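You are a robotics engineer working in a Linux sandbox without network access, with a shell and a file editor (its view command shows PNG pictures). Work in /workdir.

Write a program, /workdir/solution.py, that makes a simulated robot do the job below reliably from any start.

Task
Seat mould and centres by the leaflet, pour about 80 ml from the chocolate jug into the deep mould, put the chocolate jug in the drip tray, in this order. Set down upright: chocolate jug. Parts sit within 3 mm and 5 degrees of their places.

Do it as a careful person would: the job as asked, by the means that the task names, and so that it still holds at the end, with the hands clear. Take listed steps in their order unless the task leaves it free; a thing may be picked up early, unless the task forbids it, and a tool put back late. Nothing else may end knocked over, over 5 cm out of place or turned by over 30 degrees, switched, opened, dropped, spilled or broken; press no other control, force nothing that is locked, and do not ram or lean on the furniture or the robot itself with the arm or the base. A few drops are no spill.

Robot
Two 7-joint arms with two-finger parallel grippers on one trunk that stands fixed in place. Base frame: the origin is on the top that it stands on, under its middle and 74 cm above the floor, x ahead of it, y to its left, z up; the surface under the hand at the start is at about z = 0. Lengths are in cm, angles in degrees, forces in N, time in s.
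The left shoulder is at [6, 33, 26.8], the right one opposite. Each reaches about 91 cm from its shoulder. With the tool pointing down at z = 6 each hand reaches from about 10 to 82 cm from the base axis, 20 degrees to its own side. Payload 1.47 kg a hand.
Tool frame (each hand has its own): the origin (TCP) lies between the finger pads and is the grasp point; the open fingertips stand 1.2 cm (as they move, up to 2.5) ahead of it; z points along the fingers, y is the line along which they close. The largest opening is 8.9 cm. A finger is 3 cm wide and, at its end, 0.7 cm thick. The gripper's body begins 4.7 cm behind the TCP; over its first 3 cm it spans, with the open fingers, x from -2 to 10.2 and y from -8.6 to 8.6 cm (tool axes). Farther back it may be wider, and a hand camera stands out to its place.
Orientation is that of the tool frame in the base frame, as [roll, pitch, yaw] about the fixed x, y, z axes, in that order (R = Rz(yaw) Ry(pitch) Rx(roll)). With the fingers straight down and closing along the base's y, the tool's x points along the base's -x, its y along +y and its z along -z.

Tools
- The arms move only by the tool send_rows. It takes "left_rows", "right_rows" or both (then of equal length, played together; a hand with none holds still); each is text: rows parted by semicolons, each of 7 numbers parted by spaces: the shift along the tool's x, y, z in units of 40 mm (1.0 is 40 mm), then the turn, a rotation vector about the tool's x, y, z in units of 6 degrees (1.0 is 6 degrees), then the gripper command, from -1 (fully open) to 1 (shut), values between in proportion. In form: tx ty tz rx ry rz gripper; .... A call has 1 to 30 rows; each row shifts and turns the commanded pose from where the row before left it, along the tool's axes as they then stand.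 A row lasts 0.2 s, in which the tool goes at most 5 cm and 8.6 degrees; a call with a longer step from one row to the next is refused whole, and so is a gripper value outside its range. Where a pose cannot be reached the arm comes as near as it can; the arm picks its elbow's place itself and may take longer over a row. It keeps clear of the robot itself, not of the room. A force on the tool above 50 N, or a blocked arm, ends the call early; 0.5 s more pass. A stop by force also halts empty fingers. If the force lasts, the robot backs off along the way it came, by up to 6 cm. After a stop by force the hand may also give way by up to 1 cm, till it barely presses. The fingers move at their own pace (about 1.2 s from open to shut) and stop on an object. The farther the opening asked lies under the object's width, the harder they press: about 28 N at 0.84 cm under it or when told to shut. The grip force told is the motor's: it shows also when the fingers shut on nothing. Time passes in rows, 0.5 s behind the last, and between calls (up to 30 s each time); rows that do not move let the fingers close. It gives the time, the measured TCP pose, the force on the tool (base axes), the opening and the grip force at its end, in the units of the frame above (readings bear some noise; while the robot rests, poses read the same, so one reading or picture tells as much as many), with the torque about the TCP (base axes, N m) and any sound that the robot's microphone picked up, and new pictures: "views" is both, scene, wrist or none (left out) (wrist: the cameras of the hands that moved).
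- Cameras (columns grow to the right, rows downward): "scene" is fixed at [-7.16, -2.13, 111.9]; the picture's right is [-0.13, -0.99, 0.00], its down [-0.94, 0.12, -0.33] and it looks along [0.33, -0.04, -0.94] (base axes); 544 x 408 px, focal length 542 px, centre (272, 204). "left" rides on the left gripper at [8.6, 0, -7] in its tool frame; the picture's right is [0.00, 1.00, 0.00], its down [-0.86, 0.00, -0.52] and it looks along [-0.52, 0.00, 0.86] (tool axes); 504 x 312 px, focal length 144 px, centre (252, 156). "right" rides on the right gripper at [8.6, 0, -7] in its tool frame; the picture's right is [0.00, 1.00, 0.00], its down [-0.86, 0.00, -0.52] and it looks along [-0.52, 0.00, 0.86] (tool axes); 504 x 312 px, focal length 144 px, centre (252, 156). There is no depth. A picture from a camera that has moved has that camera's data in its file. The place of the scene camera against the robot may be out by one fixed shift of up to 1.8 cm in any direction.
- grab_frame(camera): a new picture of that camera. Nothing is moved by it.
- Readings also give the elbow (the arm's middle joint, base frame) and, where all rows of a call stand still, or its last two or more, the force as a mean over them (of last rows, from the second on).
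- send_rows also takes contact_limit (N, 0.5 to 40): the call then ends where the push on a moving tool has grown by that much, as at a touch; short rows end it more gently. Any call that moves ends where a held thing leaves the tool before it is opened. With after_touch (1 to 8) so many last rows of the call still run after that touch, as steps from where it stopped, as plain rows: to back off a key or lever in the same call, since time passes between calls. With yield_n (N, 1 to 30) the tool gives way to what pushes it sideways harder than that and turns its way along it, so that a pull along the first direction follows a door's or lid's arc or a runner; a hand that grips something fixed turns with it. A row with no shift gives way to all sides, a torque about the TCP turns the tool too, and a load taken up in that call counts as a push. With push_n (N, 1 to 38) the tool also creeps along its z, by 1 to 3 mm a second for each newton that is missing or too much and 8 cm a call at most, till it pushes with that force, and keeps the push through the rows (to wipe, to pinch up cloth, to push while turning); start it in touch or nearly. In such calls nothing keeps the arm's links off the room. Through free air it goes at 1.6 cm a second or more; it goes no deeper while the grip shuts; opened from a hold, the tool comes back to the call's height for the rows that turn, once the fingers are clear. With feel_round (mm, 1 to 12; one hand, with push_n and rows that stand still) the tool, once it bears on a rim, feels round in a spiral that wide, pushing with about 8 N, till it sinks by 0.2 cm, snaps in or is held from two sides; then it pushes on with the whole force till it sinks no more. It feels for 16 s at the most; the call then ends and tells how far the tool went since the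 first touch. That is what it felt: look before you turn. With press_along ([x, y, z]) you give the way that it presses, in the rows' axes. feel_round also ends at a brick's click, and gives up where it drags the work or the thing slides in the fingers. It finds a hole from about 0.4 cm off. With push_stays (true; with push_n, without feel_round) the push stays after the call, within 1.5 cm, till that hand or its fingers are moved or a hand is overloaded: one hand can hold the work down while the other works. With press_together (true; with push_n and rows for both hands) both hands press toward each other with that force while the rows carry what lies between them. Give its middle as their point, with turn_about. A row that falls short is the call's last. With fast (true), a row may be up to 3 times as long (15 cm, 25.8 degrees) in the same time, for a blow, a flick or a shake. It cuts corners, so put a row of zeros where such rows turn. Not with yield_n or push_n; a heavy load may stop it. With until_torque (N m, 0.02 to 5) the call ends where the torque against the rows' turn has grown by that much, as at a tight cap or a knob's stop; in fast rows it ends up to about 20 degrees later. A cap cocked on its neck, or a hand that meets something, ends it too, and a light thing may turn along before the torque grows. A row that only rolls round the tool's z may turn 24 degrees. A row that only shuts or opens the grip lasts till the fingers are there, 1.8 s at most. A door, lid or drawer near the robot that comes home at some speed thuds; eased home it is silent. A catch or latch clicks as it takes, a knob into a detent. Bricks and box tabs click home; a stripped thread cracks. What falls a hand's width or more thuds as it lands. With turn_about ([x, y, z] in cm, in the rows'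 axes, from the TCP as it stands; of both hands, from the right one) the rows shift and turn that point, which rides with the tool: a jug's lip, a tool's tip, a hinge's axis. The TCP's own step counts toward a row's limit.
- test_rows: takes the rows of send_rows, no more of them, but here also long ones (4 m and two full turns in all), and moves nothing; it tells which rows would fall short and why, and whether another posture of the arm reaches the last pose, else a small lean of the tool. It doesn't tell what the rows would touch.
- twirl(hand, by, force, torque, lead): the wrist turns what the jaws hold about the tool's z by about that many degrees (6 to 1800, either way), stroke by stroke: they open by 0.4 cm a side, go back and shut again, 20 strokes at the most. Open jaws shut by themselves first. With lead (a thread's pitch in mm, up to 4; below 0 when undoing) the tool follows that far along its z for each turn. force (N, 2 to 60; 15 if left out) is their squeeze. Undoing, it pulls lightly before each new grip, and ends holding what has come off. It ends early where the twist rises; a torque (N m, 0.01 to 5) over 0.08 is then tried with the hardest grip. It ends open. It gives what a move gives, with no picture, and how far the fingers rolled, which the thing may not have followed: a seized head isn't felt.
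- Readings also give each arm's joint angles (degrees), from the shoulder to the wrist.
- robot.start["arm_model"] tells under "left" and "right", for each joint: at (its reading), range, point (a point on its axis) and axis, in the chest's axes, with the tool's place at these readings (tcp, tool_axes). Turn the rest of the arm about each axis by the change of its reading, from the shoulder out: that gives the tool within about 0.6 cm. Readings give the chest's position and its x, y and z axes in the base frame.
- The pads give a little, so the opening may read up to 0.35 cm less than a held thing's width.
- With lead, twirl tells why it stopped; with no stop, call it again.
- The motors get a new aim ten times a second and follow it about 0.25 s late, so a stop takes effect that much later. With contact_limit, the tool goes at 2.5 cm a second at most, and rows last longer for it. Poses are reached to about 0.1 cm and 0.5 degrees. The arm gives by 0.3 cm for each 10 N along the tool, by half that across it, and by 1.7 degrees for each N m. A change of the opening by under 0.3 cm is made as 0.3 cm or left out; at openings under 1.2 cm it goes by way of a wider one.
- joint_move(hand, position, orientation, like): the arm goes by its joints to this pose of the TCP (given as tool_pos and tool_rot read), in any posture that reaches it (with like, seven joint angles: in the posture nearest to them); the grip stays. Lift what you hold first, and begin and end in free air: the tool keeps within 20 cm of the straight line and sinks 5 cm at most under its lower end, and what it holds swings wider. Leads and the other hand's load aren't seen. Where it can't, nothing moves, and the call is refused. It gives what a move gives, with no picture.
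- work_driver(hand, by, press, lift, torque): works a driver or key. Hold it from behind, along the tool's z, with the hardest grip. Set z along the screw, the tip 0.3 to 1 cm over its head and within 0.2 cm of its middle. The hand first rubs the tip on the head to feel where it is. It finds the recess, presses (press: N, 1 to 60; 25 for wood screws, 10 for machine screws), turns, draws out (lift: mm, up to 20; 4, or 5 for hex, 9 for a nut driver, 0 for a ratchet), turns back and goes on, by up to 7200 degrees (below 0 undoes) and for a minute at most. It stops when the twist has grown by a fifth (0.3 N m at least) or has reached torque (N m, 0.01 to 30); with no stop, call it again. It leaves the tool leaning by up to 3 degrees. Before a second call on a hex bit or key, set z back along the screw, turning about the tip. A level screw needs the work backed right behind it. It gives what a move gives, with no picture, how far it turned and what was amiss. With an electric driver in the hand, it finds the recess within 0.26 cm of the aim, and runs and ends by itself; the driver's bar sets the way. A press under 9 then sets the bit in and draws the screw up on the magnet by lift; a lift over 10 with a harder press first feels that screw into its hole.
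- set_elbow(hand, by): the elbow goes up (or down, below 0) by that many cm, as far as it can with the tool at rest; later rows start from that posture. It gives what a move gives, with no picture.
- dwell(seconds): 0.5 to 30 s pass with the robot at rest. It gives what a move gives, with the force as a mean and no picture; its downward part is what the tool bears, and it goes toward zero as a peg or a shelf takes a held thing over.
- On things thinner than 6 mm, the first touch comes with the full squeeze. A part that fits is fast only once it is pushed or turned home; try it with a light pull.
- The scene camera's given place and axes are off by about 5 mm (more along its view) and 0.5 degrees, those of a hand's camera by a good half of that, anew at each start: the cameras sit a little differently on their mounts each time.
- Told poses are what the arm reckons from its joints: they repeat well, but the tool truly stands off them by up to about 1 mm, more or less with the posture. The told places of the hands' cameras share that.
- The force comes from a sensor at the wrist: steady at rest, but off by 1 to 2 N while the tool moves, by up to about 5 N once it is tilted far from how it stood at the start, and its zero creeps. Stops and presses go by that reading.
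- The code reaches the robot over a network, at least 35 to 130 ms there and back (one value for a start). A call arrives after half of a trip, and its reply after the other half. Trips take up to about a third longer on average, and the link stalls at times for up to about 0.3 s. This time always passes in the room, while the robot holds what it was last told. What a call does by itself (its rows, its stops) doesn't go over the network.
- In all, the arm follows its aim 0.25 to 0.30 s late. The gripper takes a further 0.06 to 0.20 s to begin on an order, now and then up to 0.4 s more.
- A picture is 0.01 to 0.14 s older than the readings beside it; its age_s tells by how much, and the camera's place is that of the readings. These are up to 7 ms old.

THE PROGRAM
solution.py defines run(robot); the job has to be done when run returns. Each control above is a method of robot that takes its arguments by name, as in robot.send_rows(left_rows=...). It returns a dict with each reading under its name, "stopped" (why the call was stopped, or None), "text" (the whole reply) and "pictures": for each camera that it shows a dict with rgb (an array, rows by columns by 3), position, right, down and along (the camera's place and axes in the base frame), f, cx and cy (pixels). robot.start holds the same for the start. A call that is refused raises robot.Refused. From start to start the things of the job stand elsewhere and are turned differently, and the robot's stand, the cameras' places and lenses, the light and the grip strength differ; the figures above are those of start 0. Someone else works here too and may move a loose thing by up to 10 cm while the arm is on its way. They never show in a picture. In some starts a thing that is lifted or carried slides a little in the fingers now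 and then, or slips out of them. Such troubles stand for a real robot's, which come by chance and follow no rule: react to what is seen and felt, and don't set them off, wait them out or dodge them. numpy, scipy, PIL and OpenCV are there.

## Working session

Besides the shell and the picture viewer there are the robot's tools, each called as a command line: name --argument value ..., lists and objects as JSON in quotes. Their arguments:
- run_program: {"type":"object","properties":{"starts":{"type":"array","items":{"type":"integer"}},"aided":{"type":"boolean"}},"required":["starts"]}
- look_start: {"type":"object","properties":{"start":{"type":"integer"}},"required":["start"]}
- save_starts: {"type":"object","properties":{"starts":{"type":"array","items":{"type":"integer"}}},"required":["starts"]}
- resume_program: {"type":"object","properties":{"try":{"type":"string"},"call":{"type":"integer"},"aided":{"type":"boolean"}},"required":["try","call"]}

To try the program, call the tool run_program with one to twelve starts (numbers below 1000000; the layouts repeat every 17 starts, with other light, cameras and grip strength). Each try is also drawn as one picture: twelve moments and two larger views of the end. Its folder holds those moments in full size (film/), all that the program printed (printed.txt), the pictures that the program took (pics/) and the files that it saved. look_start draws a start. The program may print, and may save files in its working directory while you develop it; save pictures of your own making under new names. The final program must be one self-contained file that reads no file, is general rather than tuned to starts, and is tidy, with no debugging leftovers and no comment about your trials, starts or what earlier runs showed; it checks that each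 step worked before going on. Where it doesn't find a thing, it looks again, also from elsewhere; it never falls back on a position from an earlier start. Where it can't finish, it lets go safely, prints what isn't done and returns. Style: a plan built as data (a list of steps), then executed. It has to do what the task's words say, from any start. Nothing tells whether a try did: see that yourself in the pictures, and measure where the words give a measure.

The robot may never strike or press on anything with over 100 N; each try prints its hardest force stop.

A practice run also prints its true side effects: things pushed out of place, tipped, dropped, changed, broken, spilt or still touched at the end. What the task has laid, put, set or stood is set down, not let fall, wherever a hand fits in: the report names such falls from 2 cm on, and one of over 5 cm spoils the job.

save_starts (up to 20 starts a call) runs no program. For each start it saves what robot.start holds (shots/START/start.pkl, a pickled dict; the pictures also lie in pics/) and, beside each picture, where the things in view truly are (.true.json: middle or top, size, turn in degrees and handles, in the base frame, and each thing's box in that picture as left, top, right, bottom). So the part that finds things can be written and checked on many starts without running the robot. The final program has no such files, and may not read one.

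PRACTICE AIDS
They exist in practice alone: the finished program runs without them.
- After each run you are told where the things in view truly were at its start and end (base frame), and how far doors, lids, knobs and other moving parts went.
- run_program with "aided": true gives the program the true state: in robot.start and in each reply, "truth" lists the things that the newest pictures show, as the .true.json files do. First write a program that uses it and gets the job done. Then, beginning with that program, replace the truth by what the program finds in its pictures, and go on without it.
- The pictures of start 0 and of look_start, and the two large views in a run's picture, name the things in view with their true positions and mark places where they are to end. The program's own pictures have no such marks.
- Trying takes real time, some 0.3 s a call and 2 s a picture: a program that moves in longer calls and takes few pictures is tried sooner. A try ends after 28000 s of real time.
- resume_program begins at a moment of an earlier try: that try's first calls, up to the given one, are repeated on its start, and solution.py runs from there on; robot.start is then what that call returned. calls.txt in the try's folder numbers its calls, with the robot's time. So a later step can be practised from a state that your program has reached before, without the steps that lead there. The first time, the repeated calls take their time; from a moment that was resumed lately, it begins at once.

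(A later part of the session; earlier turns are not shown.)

```bash
cd /workdir; cat src/62_centres.py src/64_jug.py src/90_plan.py
```

```text
# ---------------------------------------------------------------- the centres

PINCHES = {"marshmallow": 1.97, "marzipan": 1.93, "biscuit": 1.92}  # openings that hold a centre and leave no dent
RELEASE = 2.7  # an opening that just frees a centre
TIPS = fingertip(2.0)
HELD_STANDING = np.array([0.0, 0.0, TIPS + 0.3])  # held by its top, so that the fingers stay above the dividers
SEAT_TOLERANCE = 0.16


def seat_miss(bench, centre, cavity):
    """How far a centre is from its place; infinite unless it stands."""
    miss = length(bench["mould"].frame.into(centre.frame.pos) - seat(cavity))
    return miss if centre.frame.tilt < 3 else np.inf


def deliveries(bench, centre, cavity):
    """Ways of taking a standing centre straight to its cavity."""
    mould = bench["mould"]
    for arm in bench.arms:
        goals = []
        for turned in (90, 270, 0, 180):
            goal = pose_with(HELD_STANDING, mould.frame.out(seat(cavity)), mould.frame.yaw + turned)
            toil = arm.toil(goal, RELEASE, (centre, mould, bench["carrier"])) + 2.0 * (turned % 180 == 0)
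            goals.append((toil, arm.twist(goal), turned))
        for turned in range(0, 360, 15) if min(goals)[0] < np.inf else ():
            grip = pose_with(HELD_STANDING, centre.frame.pos, mould.frame.yaw + turned)
            onward, seat_turned = min((toil + abs(twist - arm.twist(grip)) / 200, way) for toil, twist, way in goals)
            toil = arm.toil(grip, RELEASE, (centre,))
            yield toil + onward + 0.4 * (arm is not bench.active), arm, grip, seat_turned


def pinch(bench, arm, centre):
    """Closes the fingers on a centre no farther than it takes to hold it."""
    for opening in np.arange(PINCHES[centre.name], 1.66, -0.05):
        arm.grip(opening)
        bench.dwell(0.5)
        if arm.squeeze() > 0.42:
            middle = arm.frame.out(arm.frame.into(centre.frame.pos) * (1, 0, 1))
            centre.frame = replace(centre.frame, pos=middle)
            arm.take(centre)
            return
        arm.grip(RELEASE)
    raise Setback(f"the {centre.name} centre is not between the fingers")


def pick_centre(bench, arm, centre, grip):
    """Grips a centre, looking before and after, and lifts it."""
    wide = OPENINGS[centre.name]
    arm.grip(wide if arm.room(frames_of([grip, grip.raised(1.5)]), wide, (centre,)) > 0.3 else RELEASE)
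    arm.go(grip.raised(HOVER), [grip])
    found = bench.refit(centre, [arm.look()])
    shift = found.frame.pos - centre.frame.pos
    if found.support < 0.5 or length(shift) > 0.5:
        raise Setback(f"the {centre.name} centre is no longer where it was")
    centre.frame = found.frame
    if arm.feel(grip.moved(shift), 3.0):
        raise Setback(f"a finger met something by the {centre.name} centre")
    see_centre_in_hand(bench, arm, centre)
    pinch(bench, arm, centre)
    lift(arm)


def see_centre_in_hand(bench, arm, centre):
    """Checks that a centre is between the fingers where it is thought to be, and returns the view."""
    view = arm.look()
    found = bench.refit(centre, [view])
    if found.support < 0.25 or abs((found.frame.pos - centre.frame.pos) @ arm.frame.rot[:, 0]) > 0.35:
        raise Setback(f"the {centre.name} centre is not where it should be between the fingers")
    return view


def deliver(bench, centre, cavity, arm, grip, turned):
    """Sets a standing centre into its cavity and measures where it stands there."""
    mould = bench["mould"]

    def goal():
        return pose_with(arm.hold.pos, mould.frame.out(seat(cavity)), mould.frame.yaw + turned)

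    pick_centre(bench, arm, centre, grip)
    bring(arm, goal())
    check_mould(bench, see_centre_in_hand(bench, arm, centre))
    if arm.feel(goal().raised(0.35), 3.0, 1.2):
        raise Setback(f"the {centre.name} centre met something above its cavity")
    arm.settle(goal().raised(0.35))
    lower(arm, goal(), 3.0)
    arm.let_go(RELEASE)
    arm.rise(HOVER, GENTLE)
    view = arm.look()
    check_mould(bench, view)
    centre.frame = Frame.level(at_height(centre.frame.pos, mould.frame.out(seat(cavity))[2]), 0)
    found = bench.refit(centre, [view])
    if found.support < 0.55:
        raise Setback(f"the {centre.name} centre does not stand in its cavity")
    centre.frame = found.frame


def check_mould(bench, view):
    mould = bench["mould"]
    before = mould.frame
    if not bench.measure(mould, [view], LEVEL, (4, 2)) or apart(mould.frame.pos, before.pos) > 0.5:
        mould.frame, bench.mould_in_doubt = before, True
        raise Setback("the mould is not where it was")


def restaging_grips(centre):
    """Grips (cost, pose, pitch) after which a centre, set down at that pitch, stands or else lies as before."""
    axis, lean = centre.frame.rot[:, 2], centre.frame.tilt

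    def grip(heading, pitch, depth, slide=0.0):
        return pose_with((slide, 0, TIPS - depth), centre.frame.pos, heading, pitch)

    if lean < 60:
        for heading in range(0, 360, 15) if lean < 3 else (bearing(axis), bearing(axis) + 180):
            righting = np.degrees(np.arctan2(axis @ toward(heading), axis[2]))
            for pitch, depth in itertools.product((0, -12, 12, -24, 24, 36), (0.2, -0.3)):
                yield abs(pitch) / 30 - depth, grip(heading, pitch, depth), np.clip(pitch + righting, -20, 60)
    if lean >= 60:
        for heading in (bearing(axis), bearing(axis) + 180):
            rise = wrap(np.degrees(np.arctan2(axis[2], axis @ toward(heading))), 180)
            for pitch, depth in ((-10, 0.55), (-10, 0.35), (0, 0.55)):
                upright = pitch + 90 - rise
                if upright < 92:
                    yield upright / 90 - depth, grip(heading, pitch, depth, -0.6), min(upright, 66)
    if lean >= 3:
        for turned, pitch, depth in itertools.product(range(0, 360, 90), (0, -15, 15), (0.5, 0.0, -0.35)):
            if turned % 180 or depth > 0 or lean < 60:
                yield 5 + abs(pitch) / 20 - depth, grip(bearing(axis) + turned, pitch, depth), pitch


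def restage(bench, centre):
    """Moves a centre that cannot be delivered as it is to a free place, and stands it up if the grip allows."""
    ways = [(cost + arm.toil(grip, RELEASE, (centre,)), arm, grip, pitch)
            for cost, grip, pitch in restaging_grips(centre) for arm in bench.arms]
    for _ in range(12):
        way = bench.choose(ways)
        if not way:
            break
        arm, grip, pitch = way
        hold = grip.frame.inverse() @ centre.frame
        goals = resting_poses(bench, arm, centre, hold, pitch, 4.5, (0, 25, -25))
        if goals:
            pick_centre(bench, arm, centre, grip)
            set_down(arm, handiest(arm, goals))
            return
        ways = [way for way in ways if way[1] is not arm or way[3] != pitch]
    raise Setback(f"the {centre.name} centre cannot be gripped where it is")


def seat_centre(bench, kind, cavity):
    if bench.mould_in_doubt:
        refind_mould(bench)
    centre = bench.loose_centre(kind)
    bench.study(centre)
    for _ in range(6):
        way = centre.frame.tilt < 3 and bench.choose(deliveries(bench, centre, cavity))
        if way:
            deliver(bench, centre, cavity, *way)
        else:
            restage(bench, centre)
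            bench.study(centre)
        if seat_miss(bench, centre, cavity) < SEAT_TOLERANCE:
            bench.seated[cavity] = centre
            return
    raise Setback(f"the {kind} centre does not come to stand in its place")


def refind_mould(bench):
    """Finds the mould anew, with the centres that are in it."""
    mould = bench["mould"]
    view = bench.locate("mould")
    if not (mould_is_seated(bench, view) or mould_is_seated(bench, bench.locate("carrier", 26))):
        seat_mould(bench)
    for cavity, centre in bench.seated.items():
        centre.frame = Frame.level(mould.frame.out(seat(cavity)), 0)
    bench.mould_in_doubt = False


def check_centres(bench):
    """Looks at the filled mould from two sides and seats again any centre that has left its place."""
    refind_mould(bench)
    mould = bench["mould"]
    views = [bench.observe(mould.frame.pos + 2 * Z, 18, mould.frame.yaw + turned, 25) for turned in (90, 270)]
    if not bench.measure(mould, views):
        raise Setback("the mould cannot be made out")
    astray = []
    for cavity, kind in bench.recipe:
        centre = bench.seated.get(cavity)
        found = centre and bench.refit(centre, views)
        if found and found.support > 0.5:
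            centre.frame = found.frame
        if not found or found.support <= 0.5 or seat_miss(bench, centre, cavity) > SEAT_TOLERANCE + 0.07:
            astray.append((cavity, kind))
    for cavity, kind in astray:
        bench.seated.pop(cavity, None)
        seat_centre(bench, kind, cavity)
    if astray:
        raise Setback("some centres had to be seated again")
# ---------------------------------------------------------------- the jug

GRIP_HEIGHT = 6.5
LIP = np.array([2.82 + SPOUT_LENGTH, 0.0, JUG.high])
JUG_AREA = np.pi * JUG_BORE ** 2
CLINGING = 6.0  # what stays in a tilted jug beyond the level of its lip
TRAY_LEEWAY = Prism(5.0, 3.0, -1.0, 1.0, 0.8)  # where on the tray's floor the jug's axis may stand


def kept_at(tilt):
    """How much chocolate stays in the jug at a tilt."""
    across = np.linspace(-JUG_BORE, JUG_BORE, 200)
    depths = np.maximum(JUG.high - JUG_FLOOR - (JUG_BORE - across) * np.tan(np.radians(tilt)), 0)
    return CLINGING + np.trapezoid(2 * depths * np.sqrt(JUG_BORE ** 2 - across ** 2), across)


def tilt_keeping(amount):
    return brentq(lambda tilt: kept_at(tilt) - amount, 1, 89.9) if amount > kept_at(89.9) else 96.0


def jug_grip(jug, turned, pitch):
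    return Pose(jug.out(GRIP_HEIGHT * Z), jug.yaw + turned, pitch)


def pouring_poses(bench, hold, heading, tilts):
    """Poses that tilt the jug with its lip over the mould's middle, as low as the centres allow."""
    spheres, poses = hand_spheres(2 * JUG.corner), []
    for tilt in tilts:
        rot = turn(Z, heading) @ turn(Y, tilt)
        jug = Frame(bench["mould"].frame.pos - rot @ LIP, rot)
        pose = holding_at(jug, hold)
        lowest = min(underside(bench["jug"], jug), (pose.frame.out(spheres[:, :3])[:, 2] - spheres[:, 3]).min())
        poses.append(pose.raised(CARRYING_HEIGHT - lowest))
    return poses


def pouring_ways(bench, arm, hold):
    for twist in range(-120, 121, 20):
        heading = arm.azimuth(bench["mould"].frame.pos) + twist
        poses = pouring_poses(bench, hold, heading, (0, 30, 60, 90))
        if arm.room(frames_of(poses), 2 * JUG.corner, (bench["jug"],)) > 0.8:
            posture, effort = arm.easiest(poses[0])
            if effort < np.inf and arm.can_follow(paced(as_path(poses), STEADY), posture):
                yield max(effort, arm.effort(poses[-1])) + abs(twist) / 200, arm, poses[0], heading


def tray_ways(bench, arm, hold):
    tray = bench["tray"].frame
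    outward = arm.azimuth(tray.pos)
    for twist, short in itertools.product(range(-150, 151, 30), (0, 1.0, 1.8, 2.5, 3.2)):
        heading = outward + twist
        axis = tray.pos + 0.9 * toward(heading) - short * toward(outward)
        if TRAY_LEEWAY.distance(tray.into(axis)) < 0:
            pose = holding_at(Frame.level(at_height(axis, TRAY_FLOOR), heading), hold)
            yield arm.toil(pose, FULL_OPENING, (bench["jug"],), 0.5) + short / 2, arm, pose


def least_cost(ways):
    return min((way[0] for way in ways), default=np.inf)


def grip_jug(bench, arm, turned, pitch):
    """Grips the jug round its body, looking before and after, and lifts it."""
    jug = bench["jug"]
    arm.grip(FULL_OPENING)
    grip = jug_grip(jug.frame, turned, pitch)
    arm.go(grip.raised(7), [grip])
    for height in (0.0, None):
        expected = jug.frame
        if not bench.measure(jug, [arm.look()]) or apart(jug.frame.pos, expected.pos) > 1.0:
            raise Setback("the jug has moved")
        if arm.feel(jug_grip(jug.frame, turned, pitch), 3.0, height or 0.5):
            raise Setback("a finger met something by the jug")
    arm.grip(0.0)
    arm.take(jug)
    check_grip(arm)
    measure_hold(bench, arm, LEVEL)
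    lift(arm)


def jug_grips(bench, slants):
    """Every (cost, arm, grip, turned) by which the jug can be gripped at one of some (turned, pitch)."""
    for arm, (turned, pitch) in itertools.product(bench.arms, slants):
        grip = jug_grip(bench["jug"].frame, turned, pitch)
        toil = arm.toil(grip, FULL_OPENING, (), 0.3) + arm.effort(grip.raised(7)) / 4
        if toil < np.inf:
            yield toil, arm, grip, turned


ANY_SLANT = tuple(itertools.product((0, 180, 30, -30, 150, 210), (0, 20, 35)))
POURING_SLANTS = ((0, 35), (0, 45), (0, 55))


def turn_jug(bench):
    """Stands the jug on a free place with its handle toward the arm."""
    jug = bench["jug"]
    ways = list(jug_grips(bench, ANY_SLANT))
    for _ in ways:
        arm, grip, turned = bench.choose(ways)
        hold = grip.frame.inverse() @ jug.frame
        goals = resting_poses(bench, arm, jug, hold, grip.pitch, 7.5, turned + np.array([0, 30, -30]))
        if goals:
            grip_jug(bench, arm, turned, grip.pitch)
            set_down(arm, handiest(arm, goals))
            return
    raise Setback("the jug cannot be gripped where it is")


def take_jug(bench, slants, onward):
    """Picks the jug up with a grip for which onward(arm, hold) is cheap; turns it first if there is none."""
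    for _ in range(3):
        bench.locate("jug", 16)
        jug = bench["jug"].frame
        way = bench.choose((toil + onward(arm, grip.frame.inverse() @ jug), arm, grip, turned)
                           for toil, arm, grip, turned in jug_grips(bench, slants))
        if way:
            arm, grip, turned = way
            grip_jug(bench, arm, turned, grip.pitch)
            return arm
        turn_jug(bench)
    raise Setback("there is no fit grip on the jug")


def gauge(bench, arm):
    """How much chocolate is in the jug that a hand holds upright; None if no surface shows."""
    bench.dwell(2.0)
    views = [measure_hold(bench, arm, FREE[[0, 1, 2, 5]]), arm.look()]
    level, clearness = np.mean([chocolate_level(view, arm.held.frame) for view in views], 0)
    return JUG_AREA * max(level - JUG_FLOOR, 0) if clearness > 0.13 else None


def pour(bench, amount):
    """Pours by tilting the jug just so far that the rest stays in, gauges that rest, and tops up if need be."""
    if bench.mould_in_doubt:
        refind_mould(bench)
    arm = take_jug(bench, POURING_SLANTS, lambda arm, hold: least_cost(pouring_ways(bench, arm, hold))
                   + min(least_cost(tray_ways(bench, arm, hold)), 4))
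    way = bench.choose(pouring_ways(bench, arm, arm.hold))
    if not way:
        raise Setback("the jug cannot be tilted over the mould")
    _, upright, heading = way
    arm.go(upright, GENTLE)
    fill, surplus = gauge(bench, arm), 0.0
    if bench.first_fill is None:
        if fill is None:
            raise Setback("no chocolate shows in the jug")
        bench.first_fill = fill
    rest = max(bench.first_fill - amount, 0)
    for _ in range(4):
        if fill is None or fill < rest + 3.5:
            print(f"poured about {bench.first_fill - (fill or 0):.0f} ml")
            return
        check_mould(bench, arm.look())
        tilt = tilt_keeping(rest + 1.0 - surplus)
        onset = min(tilt_keeping(fill), tilt) - 8
        rising, running = (as_path(pouring_poses(bench, arm.hold, heading, np.linspace(a, b, 12)))
                           for a, b in ((0, onset), (onset, tilt)))
        arm.line(Pose(rising[0, :3], *rising[0, 3:]), GENTLE)
        arm.follow(rising, GENTLE)
        arm.follow(running, SLOW)
        bench.dwell(12.0)
        arm.follow(running[::-1], GENTLE)
        bench.dwell(2.0)
        arm.follow(rising[::-1], GENTLE)
        check_grip(arm)
        fill = gauge(bench, arm)
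        surplus = (fill or 0) - kept_at(min(tilt, 89.9))
    raise Setback("too little has run out of the jug")


def jug_is_in_tray(bench):
    jug = bench["jug"]
    bench.locate("jug", 16)
    return TRAY_LEEWAY.distance(bench["tray"].frame.into(at_height(jug.frame.pos, 0))) < 0.5


def stand_jug_in_tray(bench):
    arm = next((arm for arm in bench.arms if arm.held), None)
    if arm is None and jug_is_in_tray(bench):
        return
    if arm and least_cost(tray_ways(bench, arm, arm.hold)) == np.inf:
        set_down(arm, arm.origin)
        arm = None
    if arm is None:
        bench.locate("tray", 20)
        arm = take_jug(bench, ANY_SLANT + POURING_SLANTS, lambda arm, hold: least_cost(tray_ways(bench, arm, hold)))
    way = bench.choose(tray_ways(bench, arm, arm.hold))
    if not way:
        raise Setback("the tray is out of reach")
    set_down(arm, way[1])
    if not jug_is_in_tray(bench):
        raise Setback("the jug does not stand in the tray")
# ---------------------------------------------------------------- the plan

AMOUNT = 80.0


@dataclass(frozen=True)
class Step:
    text: str
    action: object
    arguments: tuple = ()
    attempts: int = 4


def clear_hands(bench):
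    for arm in bench.arms:
        arm.withdraw()
        arm.go_home()


def preparation(bench):
    return [Step("find the things on the table", survey),
            *(Step(f"check the {arm.hand} camera", calibrate_camera, (arm,)) for arm in bench.arms),
            Step("read the leaflet", study_leaflet)]


def job(bench):
    return [Step("seat the mould on the carrier", seat_mould, attempts=6),
            *(Step(f"seat a {kind} centre in row {cavity[0] + 1}, place {cavity[1] + 1}", seat_centre, (kind, cavity), 8)
              for cavity, kind in bench.recipe),
            Step("check that all centres are seated", check_centres),
            Step(f"pour {AMOUNT:.0f} ml into the mould", pour, (AMOUNT,), 6),
            Step("stand the jug in the drip tray", stand_jug_in_tray, attempts=6)]


def carry_out(bench, step):
    """Tries a step, freeing the hands after each setback, and returns whether it worked."""
    for _ in range(step.attempts):
        try:
            step.action(bench, *step.arguments)
            return True
        except Setback as setback:
            print(f"{step.text}: {setback}")
            recover(bench)
    return False


def execute(bench, plan):
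    """Carries out steps in their order and returns those that are left undone."""
    return list(itertools.dropwhile(lambda step: carry_out(bench, step), plan))


def run(robot):
    bench = Bench(robot)
    undone = execute(bench, preparation(bench))
    undone = undone + job(bench) if undone else execute(bench, job(bench))
    undone += execute(bench, [Step("take the hands clear", clear_hands)])
    print("Not done: " + "; ".join(step.text for step in undone) if undone else "All done.")
```

```bash
cd /workdir; cat src/30_views.py src/32_finding.py src/34_fitting.py
```

```text
# ---------------------------------------------------------------- pictures


class Camera:
    """What has been learnt of a hand camera: its mounting error and how it shows the table's colour."""

    def __init__(self):
        self.error = np.zeros(6)
        self.table = None


def hand_hulls(opening):
    """Convex pieces, in tool axes, that hide the scene from the hand's own camera."""
    tip, inner = fingertip(opening), opening / 2
    blade = grid([-1.5, 1.5], [inner, inner + 0.7], [tip, tip - 4.0])
    back = grid([-1.5, 1.5], [inner + 0.3, inner + 1.35], [tip - 1.9, tip - 5.5])
    link = np.concatenate([grid([-1.5, 1.8], [inner + 0.7, inner + 2.3], [tip - 4.0]),
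                           grid([-1.5, 1.8], [min(inner + 0.7, 1.5 + inner / 2), 7.0 + inner / 2], [-6.0])])
    body = grid([-2.0, 2.1], [-7.0, 7.0], [-4.6, -8.0])
    return [piece * (1, side, 1) for piece in (blade, back, link) for side in (1, -1)] + [body]


class View:
    """A picture from a hand camera, with its colours told relative to the table's."""

    def __init__(self, picture, camera, tool, opening):
        axes = np.array([picture["right"], picture["down"], picture["along"]]).T
        self.told = Frame(np.array(picture["position"]), Rotation.from_matrix(axes).as_matrix())
        self.focal, self.middle = picture["f"], np.array([picture["cx"], picture["cy"]]) - 0.5
        self.camera, self.tool, self.opening = camera, tool, opening
        self.rgb, self.images = picture["rgb"], {}
        if camera.table is None:
            camera.table = self.table_colour()

    def table_colour(self):
        """The commonest strong colour on the plane in front of the robot."""
        pixels = self.project(grid(range(14, 56), range(-44, 45), [0.0]))
        colours = self.sample(self.rgb, pixels[self.shows(pixels)]) + 4
        strength = np.log(colours.max(1) / colours.min(1))
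        return np.median(colours[abs(strength - np.percentile(strength, 75)) < 0.15], 0)

    @property
    def frame(self):
        return self.told.nudged(self.camera.error)

    @property
    def colours(self):
        return ((self.rgb + 4.0) / self.camera.table).astype(np.float32)

    def filtered(self, cue):
        if cue not in self.images:
            self.images[cue] = cue(self.colours)
        return self.images[cue]

    def project(self, points, error=None):
        local = (self.frame if error is None else self.told.nudged(error)).into(points)
        return local[..., :2] / np.maximum(local[..., 2:], 0.05) * self.focal + self.middle

    def cover(self, hulls, margin=2):
        """A mask of the pixels that some convex pieces take up."""
        mask = np.zeros(self.rgb.shape[:2], np.uint8)
        for hull in hulls:
            cv2.fillConvexPoly(mask, cv2.convexHull(self.project(hull).round().astype(np.int32)), 1)
        return cv2.dilate(mask, np.ones((2 * margin + 1,) * 2, np.uint8)) > 0

    @cached_property
    def unhidden(self):
        return ~self.cover([self.tool.out(hull) for hull in hand_hulls(self.opening)])

    @staticmethod
    def sample(image, pixels):
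        spots = [pixels[..., 1], pixels[..., 0]]
        if image.ndim == 2:
            return map_coordinates(image, spots, float, 1)
        return np.stack([map_coordinates(image[..., k], spots, float, 1) for k in range(image.shape[2])], -1)

    def shows(self, pixels):
        return self.sample(self.unhidden.view(np.uint8), pixels) > 0.99
# ---------------------------------------------------------------- finding things

WHITE_HUE = np.array([-0.46, -0.70])


def ramp(value, zero, one):
    return np.clip((value - zero) / (one - zero), 0, 1)


def paleness(colours):
    """0 for the table's hue and 1 for white, whatever the shade."""
    logs = np.log(np.maximum(colours, 0.02))
    return (logs[..., :2] - logs[..., 1:]) @ WHITE_HUE / (WHITE_HUE @ WHITE_HUE)


def tint(colours):
    """0 for the table, for white and for any blend of the two; above that toward green, below toward pink."""
    return 1 - colours @ (0.735, 0.0, 0.265) / colours[..., 1]


def not_table(colours):
    return ramp(paleness(colours), 0.25, 0.55)


def pale(colours):
    return ramp(paleness(colours), 0.4, 0.7) * ramp(colours[..., 1], 0.45, 0.75)


def dark(colours):
    return np.maximum(ramp(paleness(colours), 0.12, 0.3) * ramp(colours[..., 1], 0.8, 0.55),
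                      ramp(colours[..., 1], 0.4, 0.25))


def pink(colours):
    colours = smoothed(colours)
    return ramp(tint(colours), -0.07, -0.14) * ramp(paleness(colours), 0.3, 0.5) * ramp(colours[..., 0], 0.25, 0.4)


def green(colours):
    colours = smoothed(colours)
    return ramp(tint(colours), 0.14, 0.22) * ramp(colours[..., 1], 0.25, 0.4)


def tan(colours):
    colours = smoothed(colours)
    return (np.interp(tint(colours), [0.015, 0.05, 0.14, 0.2], [0, 1, 1, 0]) * ramp(colours[..., 1], 0.35, 0.55)
            * np.interp(paleness(colours), [0.1, 0.25, 0.65, 0.85], [0, 1, 1, 0]))


def smoothed(image):
    return cv2.GaussianBlur(image, (0, 0), 0.7)


LOOKS = {"marzipan": green, "marshmallow": pink, "biscuit": tan}


class Chart:
    """A plan view of a rectangle of the table, or of another plane, made from pictures."""

    def __init__(self, views, low=(-12, -72), high=(108, 72), step=0.5, plane=ORIGIN):
        self.views, self.step, self.plane = views, step, plane
        self.points = np.stack(np.meshgrid(*(np.arange(a, b, step) for a, b in zip(low, high)), [0.0],
                                           indexing="ij"), -1)[:, :, 0]

    @staticmethod
    def around(views, point, reach, step):
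        return Chart(views, point[:2] - reach, point[:2] + reach, step)

    def layer(self, looks, height):
        """How well the plane at a height has some looks: the median over the views, nan where none shows it."""
        layers = []
        for view in self.views:
            pixels = view.project(self.plane.out(self.points + height * Z)).astype(np.float32)
            image = np.where(view.unhidden, view.filtered(looks), np.nan).astype(np.float32)
            layers.append(cv2.remap(image, pixels, None, cv2.INTER_LINEAR, borderValue=np.nan))
        ordered = np.sort(layers, 0)
        count = np.isfinite(ordered).sum(0)[None]
        return sum(np.take_along_axis(ordered, i, 0)[0] for i in (np.maximum(count - 1, 0) // 2, count // 2)) / 2

    def table(self):
        """The table, as far as the chart goes."""
        plain = cv2.erode((self.layer(not_table, 0.0) < 0.3).astype(np.uint8), np.ones((5, 5), np.uint8))
        patches = cv2.findContours(plain, cv2.RETR_EXTERNAL, cv2.CHAIN_APPROX_SIMPLE)[0]
        largest = max(map(cv2.contourArea, patches))
        columns, rows = np.concatenate([p for p in patches if cv2.contourArea(p) > largest / 4])[:, 0].T
        middle, size, yaw = cv2.minAreaRect(self.points[rows, columns, :2].astype(np.float32))
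        return Thing("table", Frame.level([*middle, 0], yaw), (Prism(*np.add(size, 4 * self.step), -1.0, 0.0),))

    def walls(self, table):
        """A wall behind each edge of the table beyond which no floor shows."""
        layer, top = self.layer(pale, 0.0), table.parts[0]
        for side, half in enumerate([top.long / 2, top.wide / 2] * 2):
            wall = Thing("wall", table.frame @ Frame.level((half + 1.2) * toward(90 * side), 90 * side), (WALL,))
            out, along, _ = np.moveaxis(wall.frame.into(self.points), -1, 0)
            strip = layer[(out > 1) & (out < 10) & (abs(along) < 35) & np.isfinite(layer)]
            if len(strip) > 200 and strip.mean() > 0.85 and toward(wall.frame.yaw)[0] > -0.5:
                yield wall

    def match(self, layer, stencil, reach, yaws, allowed=True):
        """The level frame at which a stencil (weights over points in its own axes) fits a layer best, and how well."""
        span = np.arange(-round(reach / self.step), round(reach / self.step) + 1) * self.step
        points = grid(span, span, [0.0]).reshape(len(span), len(span), 3)
        filled = np.nan_to_num(layer, nan=0.4).astype(np.float32)
        best = -np.inf, None
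        for yaw in yaws:
            scores = cv2.filter2D(filled, -1, stencil(points @ turn(Z, yaw)), borderType=cv2.BORDER_REPLICATE)
            scores = np.where(allowed, scores, -np.inf)
            spot = np.unravel_index(scores.argmax(), scores.shape)
            if scores[spot] > best[0]:
                best = scores[spot], Frame.level(self.points[spot], yaw)
        return best[1], best[0]

    def centres(self, allowed=True, height=2.0):
        """The kind and the place of every blob that could be a centre, the clearest of each kind first."""
        free = np.broadcast_to(allowed, self.points.shape[:2])
        for kind, looks in LOOKS.items():
            layer = np.nan_to_num(self.layer(looks, height)).astype(np.float32)
            peaks = cv2.GaussianBlur(layer, (0, 0), 0.7 / self.step)
            while (peaks * free).max() > 0.35:
                place = self.points.reshape(-1, 3)[(peaks * free).argmax()]
                reach = length(self.points - place)
                if layer[(reach > 2.0) & (reach < 3.0)].mean() < 0.35:
                    yield kind, np.average(self.points, (0, 1), layer * (reach < 1.7)) + height * Z
                free = free & (reach > 2.1 + 0.8 * (layer > 0.3))


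def share(mask):
    return mask / max(mask.sum(), 1)


def flat_distance(parts, points):
    return np.min([replace(part, low=-99.0, high=99.0).distance(points) for part in parts], 0)


def patch_stencil(*parts, rim=1.5):
    """Counts a shape, above all its edge, for and the ring round it against."""
    def stencil(points):
        gap = flat_distance(parts, points)
        inside = (share(gap < -0.2) + share((gap < -0.2) & (gap > -rim))) / 2
        return inside - share((gap > 0.3) & (gap < rim + 0.3))
    return stencil


def leaflet_stencil(points):
    """The foot of the sheet: something behind a line as long as it, bare table before it and at both ends."""
    u, v = abs(points[..., 0]) - SHEET.long / 2, points[..., 1]
    behind = (v > 0.2) & (v < 3.0)
    ends = share(behind & (u > 1.0) & (u < 4.0))
    return share(behind & (u < 0)) - 0.6 * share((u < 0) & (v < -0.2) & (v > -2.0)) - 0.4 * ends


@dataclass(frozen=True)
class Sign:
    """How a thing shows from above."""

    looks: object
    height: float
    stencil: object
    reach: float
    yaws: range
    least: float = 0.55


SIGNS = {
    "leaflet": Sign(not_table, 0.0, leaflet_stencil, 26, range(0, 360, 2), 0.7),
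    "carrier": Sign(pale, 0.5, patch_stencil(CARRIER), 18, range(0, 180, 3)),
    "board": Sign(pale, 0.8, patch_stencil(BOARD), 17, range(0, 180, 3)),
    "tray": Sign(pale, 1.0, patch_stencil(TRAY), 11, range(0, 180, 4)),
    "mould": Sign(dark, 3.0, patch_stencil(MOULD, MOULD_TABS), 15, range(0, 180, 3), 0.45),
    "jug": Sign(dark, 7.8, patch_stencil(JUG, JUG_HANDLE, rim=1.0), 8, range(0, 360, 8), 0.3),
}


def spot(name, chart, allowed=True):
    """The level frame at which a chart shows a thing, or None."""
    sign = SIGNS[name]
    frame, score = chart.match(chart.layer(sign.looks, sign.height), sign.stencil, sign.reach, sign.yaws, allowed)
    return frame if score > sign.least else None


def brightness(colours):
    return np.log(colours[..., 0] + colours[..., 1] + 0.1)


def redness(colours):
    return np.log((colours[..., 0] + 0.02) / (colours[..., 1] + 0.02))


def yellowness(colours):
    return np.log((colours[..., 1] + 0.02) / (colours[..., 2] + 0.02))


PRINTED_HUES = {"marshmallow": -13, "biscuit": 59, "marzipan": 110}  # bearings of (redness, yellowness) from the paper's


def read_leaflet(views, sheet):
    """The cavities with the kind of centre for each, in the order of the leaflet's steps."""
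    chart = Chart(views, (-SHEET.long / 2 - 3, 0), (SHEET.long / 2 + 3, SHEET.wide), 0.12, sheet)
    marks = [replace(cylinder(0.4, 0, 0), x=cavity.x * DRAWING_SCALE, y=cavity.y * DRAWING_SCALE)
             for cavity in CAVITIES.values()]

    def dots(points):
        gap = flat_distance(marks, points)
        return share(gap < 0) - share((gap > 0.4) & (gap < 0.7))

    drawing, contrast = chart.match(chart.layer(brightness, 0.0), dots, 6.5, range(-6, 7, 2))
    if contrast < 0.3:
        raise Setback("the leaflet's drawing does not show")
    colours = np.stack([chart.layer(cue, 0.0) for cue in (redness, yellowness)], -1)
    colours = np.nan_to_num(colours - np.nanmedian(colours, (0, 1))).astype(np.float32)

    def kind_at(place, size, leeway):
        near = length(drawing.into(chart.points) - (*place, 0)) < leeway
        colour = max(cv2.GaussianBlur(colours, (0, 0), size / 3 / chart.step)[near], key=length, default=np.zeros(2))
        for kind, hue in PRINTED_HUES.items():
            if length(colour) > 0.15 and abs(wrap(bearing(colour) - hue)) < 24:
                return kind
        raise Setback("the leaflet cannot be read from here")

    pattern = {cavity: kind_at((mark.x, mark.y), 0.7, 0.15) for cavity, mark in zip(CAVITIES, marks)}
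    order = [kind_at(place, 1.6, 1.2) for place in STEP_ICONS]
    if set(order) != set(pattern.values()):
        raise Setback("the leaflet's steps do not match its drawing")
    return sorted(pattern.items(), key=lambda item: order.index(item[1]))
# ---------------------------------------------------------------- measuring things

# Ways in which a fit may change a frame: shifts along and turns about its own axes.
FREE = np.eye(6)
LEVEL, ROUND, ROLLING = FREE[[0, 1, 5]], FREE[:5], FREE[1:4]
CAMERA_DOUBT = np.array([0.3, 0.3, 0.4, 0.35, 0.35, 0.35])
POSE_DOUBT = 0.04


def rim(prism, height, step=0.4):
    """Points round a prism at a height and the edge's direction there, with the outside on its right."""
    points, normals = prism.outline(step)
    return points + height * Z, np.cross(Z, normals)


def silhouette(prism, eye, step=0.4, creases=False):
    """The outer edges of a prism as seen from an eye; with creases also the rest of the face that is turned to it."""
    points, normals = prism.outline(step)
    facing, along = dot(eye - points, normals) > 0, np.cross(Z, normals)
    edges = []
    for height, way, open_face in ((prism.high, 1, eye[2] > prism.high), (prism.low, -1, eye[2] < prism.low)):
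        shown = (facing != open_face) | (creases and open_face)
        edges.append((points[shown] + height * Z, along[shown] * (way if open_face else -way)))
    if not prism.core.any() and facing.any():
        heights = np.arange(prism.low + step / 2, prism.high, step)[:, None] * Z
        spread = np.degrees(np.arccos(prism.corner / apart(eye, (0, 0))))
        edges += [(prism.corner * toward(bearing(eye) + way * spread) + heights, np.tile(way * Z, (len(heights), 1)))
                  for way in (1, -1)]
    return joined(edges)


def joined(edges):
    return tuple(np.concatenate(part) for part in zip(*edges))


def in_sight(points, eye, screens):
    """Which points are not behind one of some things."""
    rays = points[:, None] + unit(eye - points)[:, None] * np.arange(0.4, 12, 0.4)[:, None]
    return np.all([np.ones(len(points), bool)] + [thing.distance(rays).min(1) > 0.1 for thing in screens], 0)


@dataclass(frozen=True)
class Shape:
    """What is fitted: edges(eye) in a thing's own axes, across which cue(colours) falls by at least `contrast`."""

    edges: object
    cue: object
    contrast: float


class Trace:
    """The edge points of a shape and where, within some pixels of the expected place, one view shows them."""

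    def __init__(self, view, shape, frame, reach, screens=()):
        points, directions = shape.edges(frame.into(view.frame.pos))
        pixels = view.project(frame.out(points))
        along = unit(view.project(frame.out(points + 0.05 * directions)) - pixels)
        normals = along @ [[0, 1], [-1, 0]]
        shown = view.shows(pixels + 2 * normals) & view.shows(pixels - 2 * normals)
        shown &= in_sight(frame.out(points), view.frame.pos, screens)
        self.view, self.points, self.normals = view, points[shown], normals[shown]
        offsets = np.arange(-reach - 1.5, reach + 1.6, 0.5)
        lines = pixels[shown, None] + offsets[:, None] * self.normals[:, None]
        image = view.filtered(shape.cue)
        profile = np.mean([view.sample(image, lines + side * along[shown, None]) for side in (-1, 0, 1)], 0)
        fall = profile[:, :-4] - profile[:, 4:]
        fall = (fall if fall.ndim == 2 else length(fall)) * view.shows(lines[:, 2:-2])
        peak = (fall * np.exp(-(offsets[2:-2] / reach) ** 2 / 2))[:, 1:-1].argmax(1) + 1
        before, top, after = (fall[np.arange(len(peak)), peak + i] for i in (-1, 0, 1))
        between = np.clip((after - before) / np.maximum(4 * top - 2 * before - 2 * after, 1e-6), -1, 1)
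        self.found = pixels[shown] + (offsets[peak + 2] + between / 2)[:, None] * self.normals
        self.weights = ramp(top, shape.contrast / 2, shape.contrast)

    def misses(self, frame, error=None):
        return dot(self.view.project(frame.out(self.points), error) - self.found, self.normals)


@dataclass(frozen=True)
class Fit:
    """A measured frame, the share of the edges in sight that bear it out, and how many those are."""

    frame: Frame
    support: float
    count: int

    @staticmethod
    def of(frame, traces):
        hits = np.concatenate([trace.weights * ramp(abs(trace.misses(frame)), 1.4, 0.7) for trace in traces])
        return Fit(frame, hits.sum() / max(len(hits), 1), len(hits))


def softened(misses, scale):
    """Residuals whose squares grow ever more slowly beyond a scale, so that stray edges count little."""
    return np.sign(misses) * scale * np.sqrt(np.log1p((misses / scale) ** 2))


def sliding(frame):
    """The ways of a level shift."""
    return np.pad(frame.rot[:2], ((0, 0), (0, 3)))


def fit(shape, frame, views, ways, reaches, screens=()):
    """Changes a frame in some ways until a shape's edges lie on the pictures', sought within ever fewer pixels."""
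    for reach in reaches:
        traces = [Trace(view, shape, frame, reach, screens) for view in views]

        def residuals(change):
            moved = frame.nudged(change @ ways)
            return np.concatenate([*(trace.weights * softened(trace.misses(moved), reach / 4) for trace in traces),
                                   change @ ways * (1, 1, 1, 0.03, 0.03, 0.03)])

        frame = frame.nudged(least_squares(residuals, np.zeros(len(ways)), method="lm", xtol=1e-3).x @ ways)
    return Fit.of(frame, traces)


def calibrate(shape, frame, views):
    """Finds a camera's mounting error from views of one level thing; each may be off as the arm's pose may be."""
    camera = views[0].camera
    for reach in (8, 4, 2):
        traces = [Trace(view, shape, frame, reach) for view in views]

        def residuals(values):
            moved, error, slips = frame.nudged(values[:3] @ LEVEL), values[3:9], values[9:].reshape(-1, 6)
            misses = [trace.weights * softened(trace.misses(moved, error + slip * POSE_DOUBT), reach / 4) / 0.5
                      for trace, slip in zip(traces, slips)]
            return np.concatenate([*misses, error / CAMERA_DOUBT, slips.ravel()])

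        values = least_squares(residuals, np.r_[0, 0, 0, camera.error, np.zeros(6 * len(views))], method="lm").x
        frame, camera.error = frame.nudged(values[:3] @ LEVEL), values[3:9]
    return Fit.of(frame, traces)


def greyness(colours):
    return colours[..., 2] - colours[..., 0]


def darkness(colours):
    return -brightness(colours)


def shade_and_hue(colours):
    red, green, blue = np.moveaxis(np.log(colours + (0.1, 0.15, 0.25)), -1, 0)
    return np.stack([0.8 * green, 2 * (red - green), blue - green], -1)


def blueness(colours):
    return np.log(colours[..., 2] + 0.2)


def gloss(colours):
    return np.log((colours[..., 2] + 0.15) / (colours[..., 0] + 0.05))


def jug_rim(eye):
    """Both edges of the jug's bright rim, which runs out into the spout and looks wider from afar."""
    def ring(way, angles):
        radius = 2.83 + way * 0.0085 * length(eye - JUG.high * Z) + SPOUT_LENGTH * np.exp(-(angles / 21) ** 2)
        return toward(angles) * radius[:, None] + JUG.high * Z

    around = np.arange(-178.0, 180, 4)
    return joined((ring(way, angles), way * unit(ring(way, angles + 1) - ring(way, angles - 1)))
                  for way, angles in ((1, around), (-1, around[abs(around) > 40])))


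def cavity_rims(squash=1.0):
    points, directions = joined(rim(cavity, cavity.high, 0.7) for cavity in CAVITIES.values())
    return points * (1, squash, 1), directions


def flat_shape(edges, cue, contrast):
    return Shape(lambda eye: edges, cue, contrast)


SHAPES = {
    "carrier": flat_shape(rim(CARRIER, CARRIER.high, 0.8), greyness, 0.3),
    "mould": flat_shape(cavity_rims(), darkness, 0.2),
    "held mould": flat_shape(cavity_rims(MOULD_SQUASH), darkness, 0.2),
    "jug": Shape(jug_rim, blueness, 0.3),
    "board": flat_shape(rim(BOARD, BOARD.high, 0.8), greyness, 0.3),
    "tray": flat_shape(rim(TRAY, TRAY.high, 0.5), greyness, 0.3),
    "centre": Shape(lambda eye: silhouette(cylinder(1.02, -0.95, 0.95), eye, 0.25, True), shade_and_hue, 0.25),
    "standing centre": Shape(lambda eye: silhouette(cylinder(1.02, -0.75, 1.0), eye, 0.25, True), shade_and_hue, 0.25),
}


def chocolate_level(view, jug):
    """How high the chocolate stands in the jug, and how clearly: its surface is greyer than the wall that it meets."""
    eye, heights = jug.into(view.frame.pos), np.arange(JUG_FLOOR - 0.3, JUG.high - 1.5, 0.04)
    wall = JUG_BORE * toward(bearing(eye) + np.arange(110, 251, 2)) + heights[:, None, None] * Z
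    mouth = wall + (JUG.high - wall[..., 2:]) / (eye[2] - wall[..., 2:]) * (eye - wall)
    pixels = view.project(jug.out(wall))
    up = unit(view.project(jug.out(wall + 0.1 * Z)) - pixels)
    shown = (length(mouth[..., :2]) < JUG_BORE - 0.3) & view.shows(pixels)
    below, above = (view.sample(view.filtered(gloss), pixels + way * up) for way in (-1, 1))
    steps = (np.clip(below - above, -0.4, 0.4) * shown).sum(1) / np.maximum(shown.sum(1), 40)
    weights = np.maximum(steps - 0.6 * steps.max(), 1e-9) * (abs(heights - heights[steps.argmax()]) < 0.7)
    return np.average(heights, weights=weights), steps.max()
```

```bash
cd /workdir; cat dev/log.py dev/rp.py dev/ed.py; cat /tmp/l.py
```

```text
# dev hook: logs calls, fits and truth; does not change behaviour
import pickle as _pk, time as _time, sys as _sys, traceback as _tb
_LOG=open('log.txt','w'); _S=[]; _B={}
np.set_printoptions(suppress=True,precision=2,linewidth=200)
def _log(*a):
    b=_B.get('b'); print(f"{b.readings['t']:6.1f}" if b else '',*a,file=_LOG,flush=True)
_call=Rig.call
def _callw(self,control,**k):
    _B['b']=self; _B['n']=_B.get('n',0)+1
    try: r=_call(self,control,**k)
    except Setback as e: _log('  REFUSED',e); raise
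    if r.get('truth') is not None:
        old=_B.get('truth') or []; _B['truth']=r['truth']; P=lambda t:np.array(t.get('centre',t.get('top')))
        for t in r['truth']:
            o=min([u for u in old if u['name']==t['name']],key=lambda u:length(P(u)-P(t)),default=None); h=[a.held for a in self.arms if a.held]
            if o and len(old)==len(r['truth']) and (length(P(o)-P(t))>0.45 or abs(o.get('tilt',0)-t.get('tilt',0))>6) and not (h and h[0].name in t['name'] and length(h[0].frame.pos-P(t))<(0.45 if h[0].name in LOOKS else 5.5)): _log('    TRUTH',t['name'],P(o),o.get('tilt'),'->',P(t),t.get('tilt'))
    if control!='grab_frame':
        h=k.get('hand') or ('left' if 'left_rows' in k else 'right' if 'right_rows' in k else self.active.hand); a=self.arms[h=='right']; p=a.pose
        _log(f"  #{_B['n']} {control[:5]} {h[0]} {p.pos} h{wrap(p.heading):.0f} p{p.pitch:.0f} q{a.posture.round().astype(int).tolist() if control=='joint_move' else ''} o{a.reading('opening')} g{a.reading('grasp_force')} F{a.reading('contact_force')}",(r.get('stopped') or '').replace('the force on the tool changed by as much as was asked','TOUCH').split(';')[0],r.get('sound') or '','<'.join(_sys._getframe(i).f_code.co_name for i in (3,4,5)) if control=='send_rows' else '')
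    return r
Rig.call=_callw
_look=Arm.look
def _lookw(self):
    v=_look(self); f=_sys._getframe(1); names=[]
    while f and len(names)<3: names.append(f.f_code.co_name); f=f.f_back
    v.index=len(_S)
    _S.append(dict(tag='<'.join(names),hand=self.hand,rgb=v.rgb,told=(v.told.pos,v.told.rot),focal=v.focal,middle=v.middle,tool=(v.tool.pos,v.tool.rot),opening=v.opening,truth=_B.get('truth'),error=self.camera.error.copy(),table=self.camera.table,things=[(t.name,t.frame.pos,t.frame.rot) for t in self.rig.things],walls=[(t.frame.pos,t.frame.rot) for t in self.rig.fixtures if t.name=='wall'],top=self.rig.table and (self.rig.table.frame.pos,self.rig.table.frame.rot,self.rig.table.parts[0].long,self.rig.table.parts[0].wide),q=self.posture))
    _log(f"  #{_B['n']} look {v.index} {_S[-1]['tag']}")
    return v
Arm.look=_lookw
def _true(name,pos):
    c=[t for t in _B.get('truth') or [] if name in t['name']]
    if not c: return ''
    t=min(c,key=lambda t:apart(t.get('centre',t.get('top')),pos)); p=np.array(t.get('centre',t.get('top')))
    return f"true {p} y{t['yaw']} t{t.get('tilt')} d{(pos-p)[:2]}"
_fit=fit
def fit(shape,frame,views,*a,**k):
    F=_fit(shape,frame,views,*a,**k); n=next(n for n,s in SHAPES.items() if s is shape); who=_sys._getframe(1).f_code.co_name
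    if who!='<genexpr>': _log(f"    fit {n} {[getattr(v,'index',-1) for v in views][-3:]} s{F.support:.2f}/{F.count} {F.frame.pos} y{F.frame.yaw:.1f} t{F.frame.tilt:.1f} moved{F.frame.pos-frame.pos}",_true(n.split()[-1],F.frame.pos))
    return F
def _wrap(name,after=None):
    f=globals()[name]
    def g(*a,**k):
        r=f(*a,**k); _log('   ',name,after(r,*a) if after else r); return r
    globals()[name]=g
_wrap('pinch',lambda r,b,a,c:f"{c.name} {a.asked} {a.reading('grasp_force')}"); _wrap('chocolate_level',lambda r,*a:np.array(r)); _wrap('gauge'); _wrap('seat_miss',lambda r,b,c,cav:f"{r:.2f} {b['mould'].frame.into(c.frame.pos)-seat(cav)}"); _wrap('mould_is_seated'); _wrap('tilt_keeping')
_study=Bench.study
def _studyw(self,c):
    r=_study(self,c); _log('    studied',c.name,c.frame.pos,f'tilt {c.frame.tilt:.0f} axis {bearing(c.frame.rot[:,2]):.0f}',_true(c.name,c.frame.pos),len(self.centres)); return r
Bench.study=_studyw
_co=carry_out
def carry_out(bench,step):
    _B['b']=bench; _log('STEP',step.text,f"(call {_B.get('n',0)})")
    if _B.get('stop') and _B['stop'] in step.text: return False
    return _co(bench,step)
_rec=recover
def recover(bench):
    _log('SETBACK',_sys.exc_info()[1]); _rec(bench)
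_run=run
def run(robot):
    t0=_time.time(); c0=_time.process_time()
    try: _run(robot)
    finally:
        _pk.dump({k:v for k,v in robot.start.items() if k!='pictures'},open('start.pkl','wb')); _pk.dump(_S,open('S.pkl','wb')); print(f"real {_time.time()-t0:.0f} cpu {_time.process_time()-c0:.0f} pics {len(_S)}")
"""replay helpers for S.pkl written by dev/log.py"""
import pickle,sys,glob,os
from sol import *
np.set_printoptions(suppress=True,precision=2,linewidth=200)
def load(run): return pickle.load(open(glob.glob(f'/workdir/runs/{run}*/S.pkl')[0],'rb'))
def view(s,cam=None):
    v=View.__new__(View); v.told=Frame(*s['told']); v.focal=s['focal']; v.middle=s['middle']; v.tool=Frame(*s['tool']); v.opening=s['opening']; v.rgb=s['rgb']; v.images={}
    if cam is None: cam=Camera(); cam.error=s['error']; cam.table=s['table']
    v.camera=cam; return v
def true(s,name,pos=None):
    c=[t for t in s['truth'] or [] if name in t['name']]
    return c[0] if pos is None else min(c,key=lambda t:apart(t.get('centre',t.get('top')),pos))
class Fake:
    class Refused(Exception): pass
    def __init__(s,n=0): s.start=pickle.load(open(f'/workdir/shots/{n}/start.pkl','rb'))
def bench_at(s,n=0):
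    b=Bench(Fake(n))
    for name,pos,rot in s['things']: b.things.append(Thing(name,Frame(pos,rot),PARTS.get(name,(MOULD_REST,) if name=='rest' else (CENTRE,))))
    return b
def bgr(s): return np.ascontiguousarray(s['rgb'][:,:,::-1])
def sheet(ims,cols,f='/tmp/m.png'):
    ims=list(ims); ims+=[np.zeros_like(ims[0])]*(-len(ims)%cols)
    cv2.imwrite(f,np.vstack([np.hstack(ims[i:i+cols]) for i in range(0,len(ims),cols)]))
def label(im,t,k=1):
    im=cv2.resize(im,None,fx=k,fy=k,interpolation=cv2.INTER_CUBIC) if k!=1 else im.copy(); cv2.putText(im,str(t),(4,16),0,0.5,(0,255,255),1); return im
def crop(s,p,r=40,k=3,t=''):
    u,v=view(s).project(np.array(p,float)).round().astype(int); im=cv2.copyMakeBorder(bgr(s),300,300,300,300,0); u=np.clip(u,-200,700);v=np.clip(v,-200,500)
    return label(im[v+300-r:v+300+r,u+300-r:u+300+r],t,k)
def sub(f,a,b,n=1):
    f='/workdir/'+(f if '/' in f else 'src/'+f)
    s=open(f).read(); assert s.count(a)>=1,(f,a); assert n==0 or s.count(a)==1,('many',f,a); open(f,'w').write(s.replace(a,b))
from rp import *
import sol
ims=[]
for run in ('026_start206','026_start205','026_start204'):
  S=load(run)
  ids=[i for i,s in enumerate(S) if 'study_leaflet' in s['tag'] and s['tag'].startswith('observe')][:3]
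  for i in ids:
    s=S[i]; v=view(s); sh=Frame(*[x for x in s['things'] if x[0]=='leaflet'][0][1:])
    ch=Chart([v],(-SHEET.long/2,0),(SHEET.long/2+2,SHEET.wide),0.12,sh)
    px=v.project(sh.out(ch.points)).astype(np.float32)
    im=cv2.remap(bgr(s),px,None,cv2.INTER_CUBIC)
    try: r=read_leaflet([v],sh); r=''.join(k[1][3] for k in r)
    except Setback as e: r=str(e)[12:]
    ims.append(label(np.ascontiguousarray(np.rot90(im)),f'{run[-3:]} {i} {r}',1.3))
sheet(ims,3)
```

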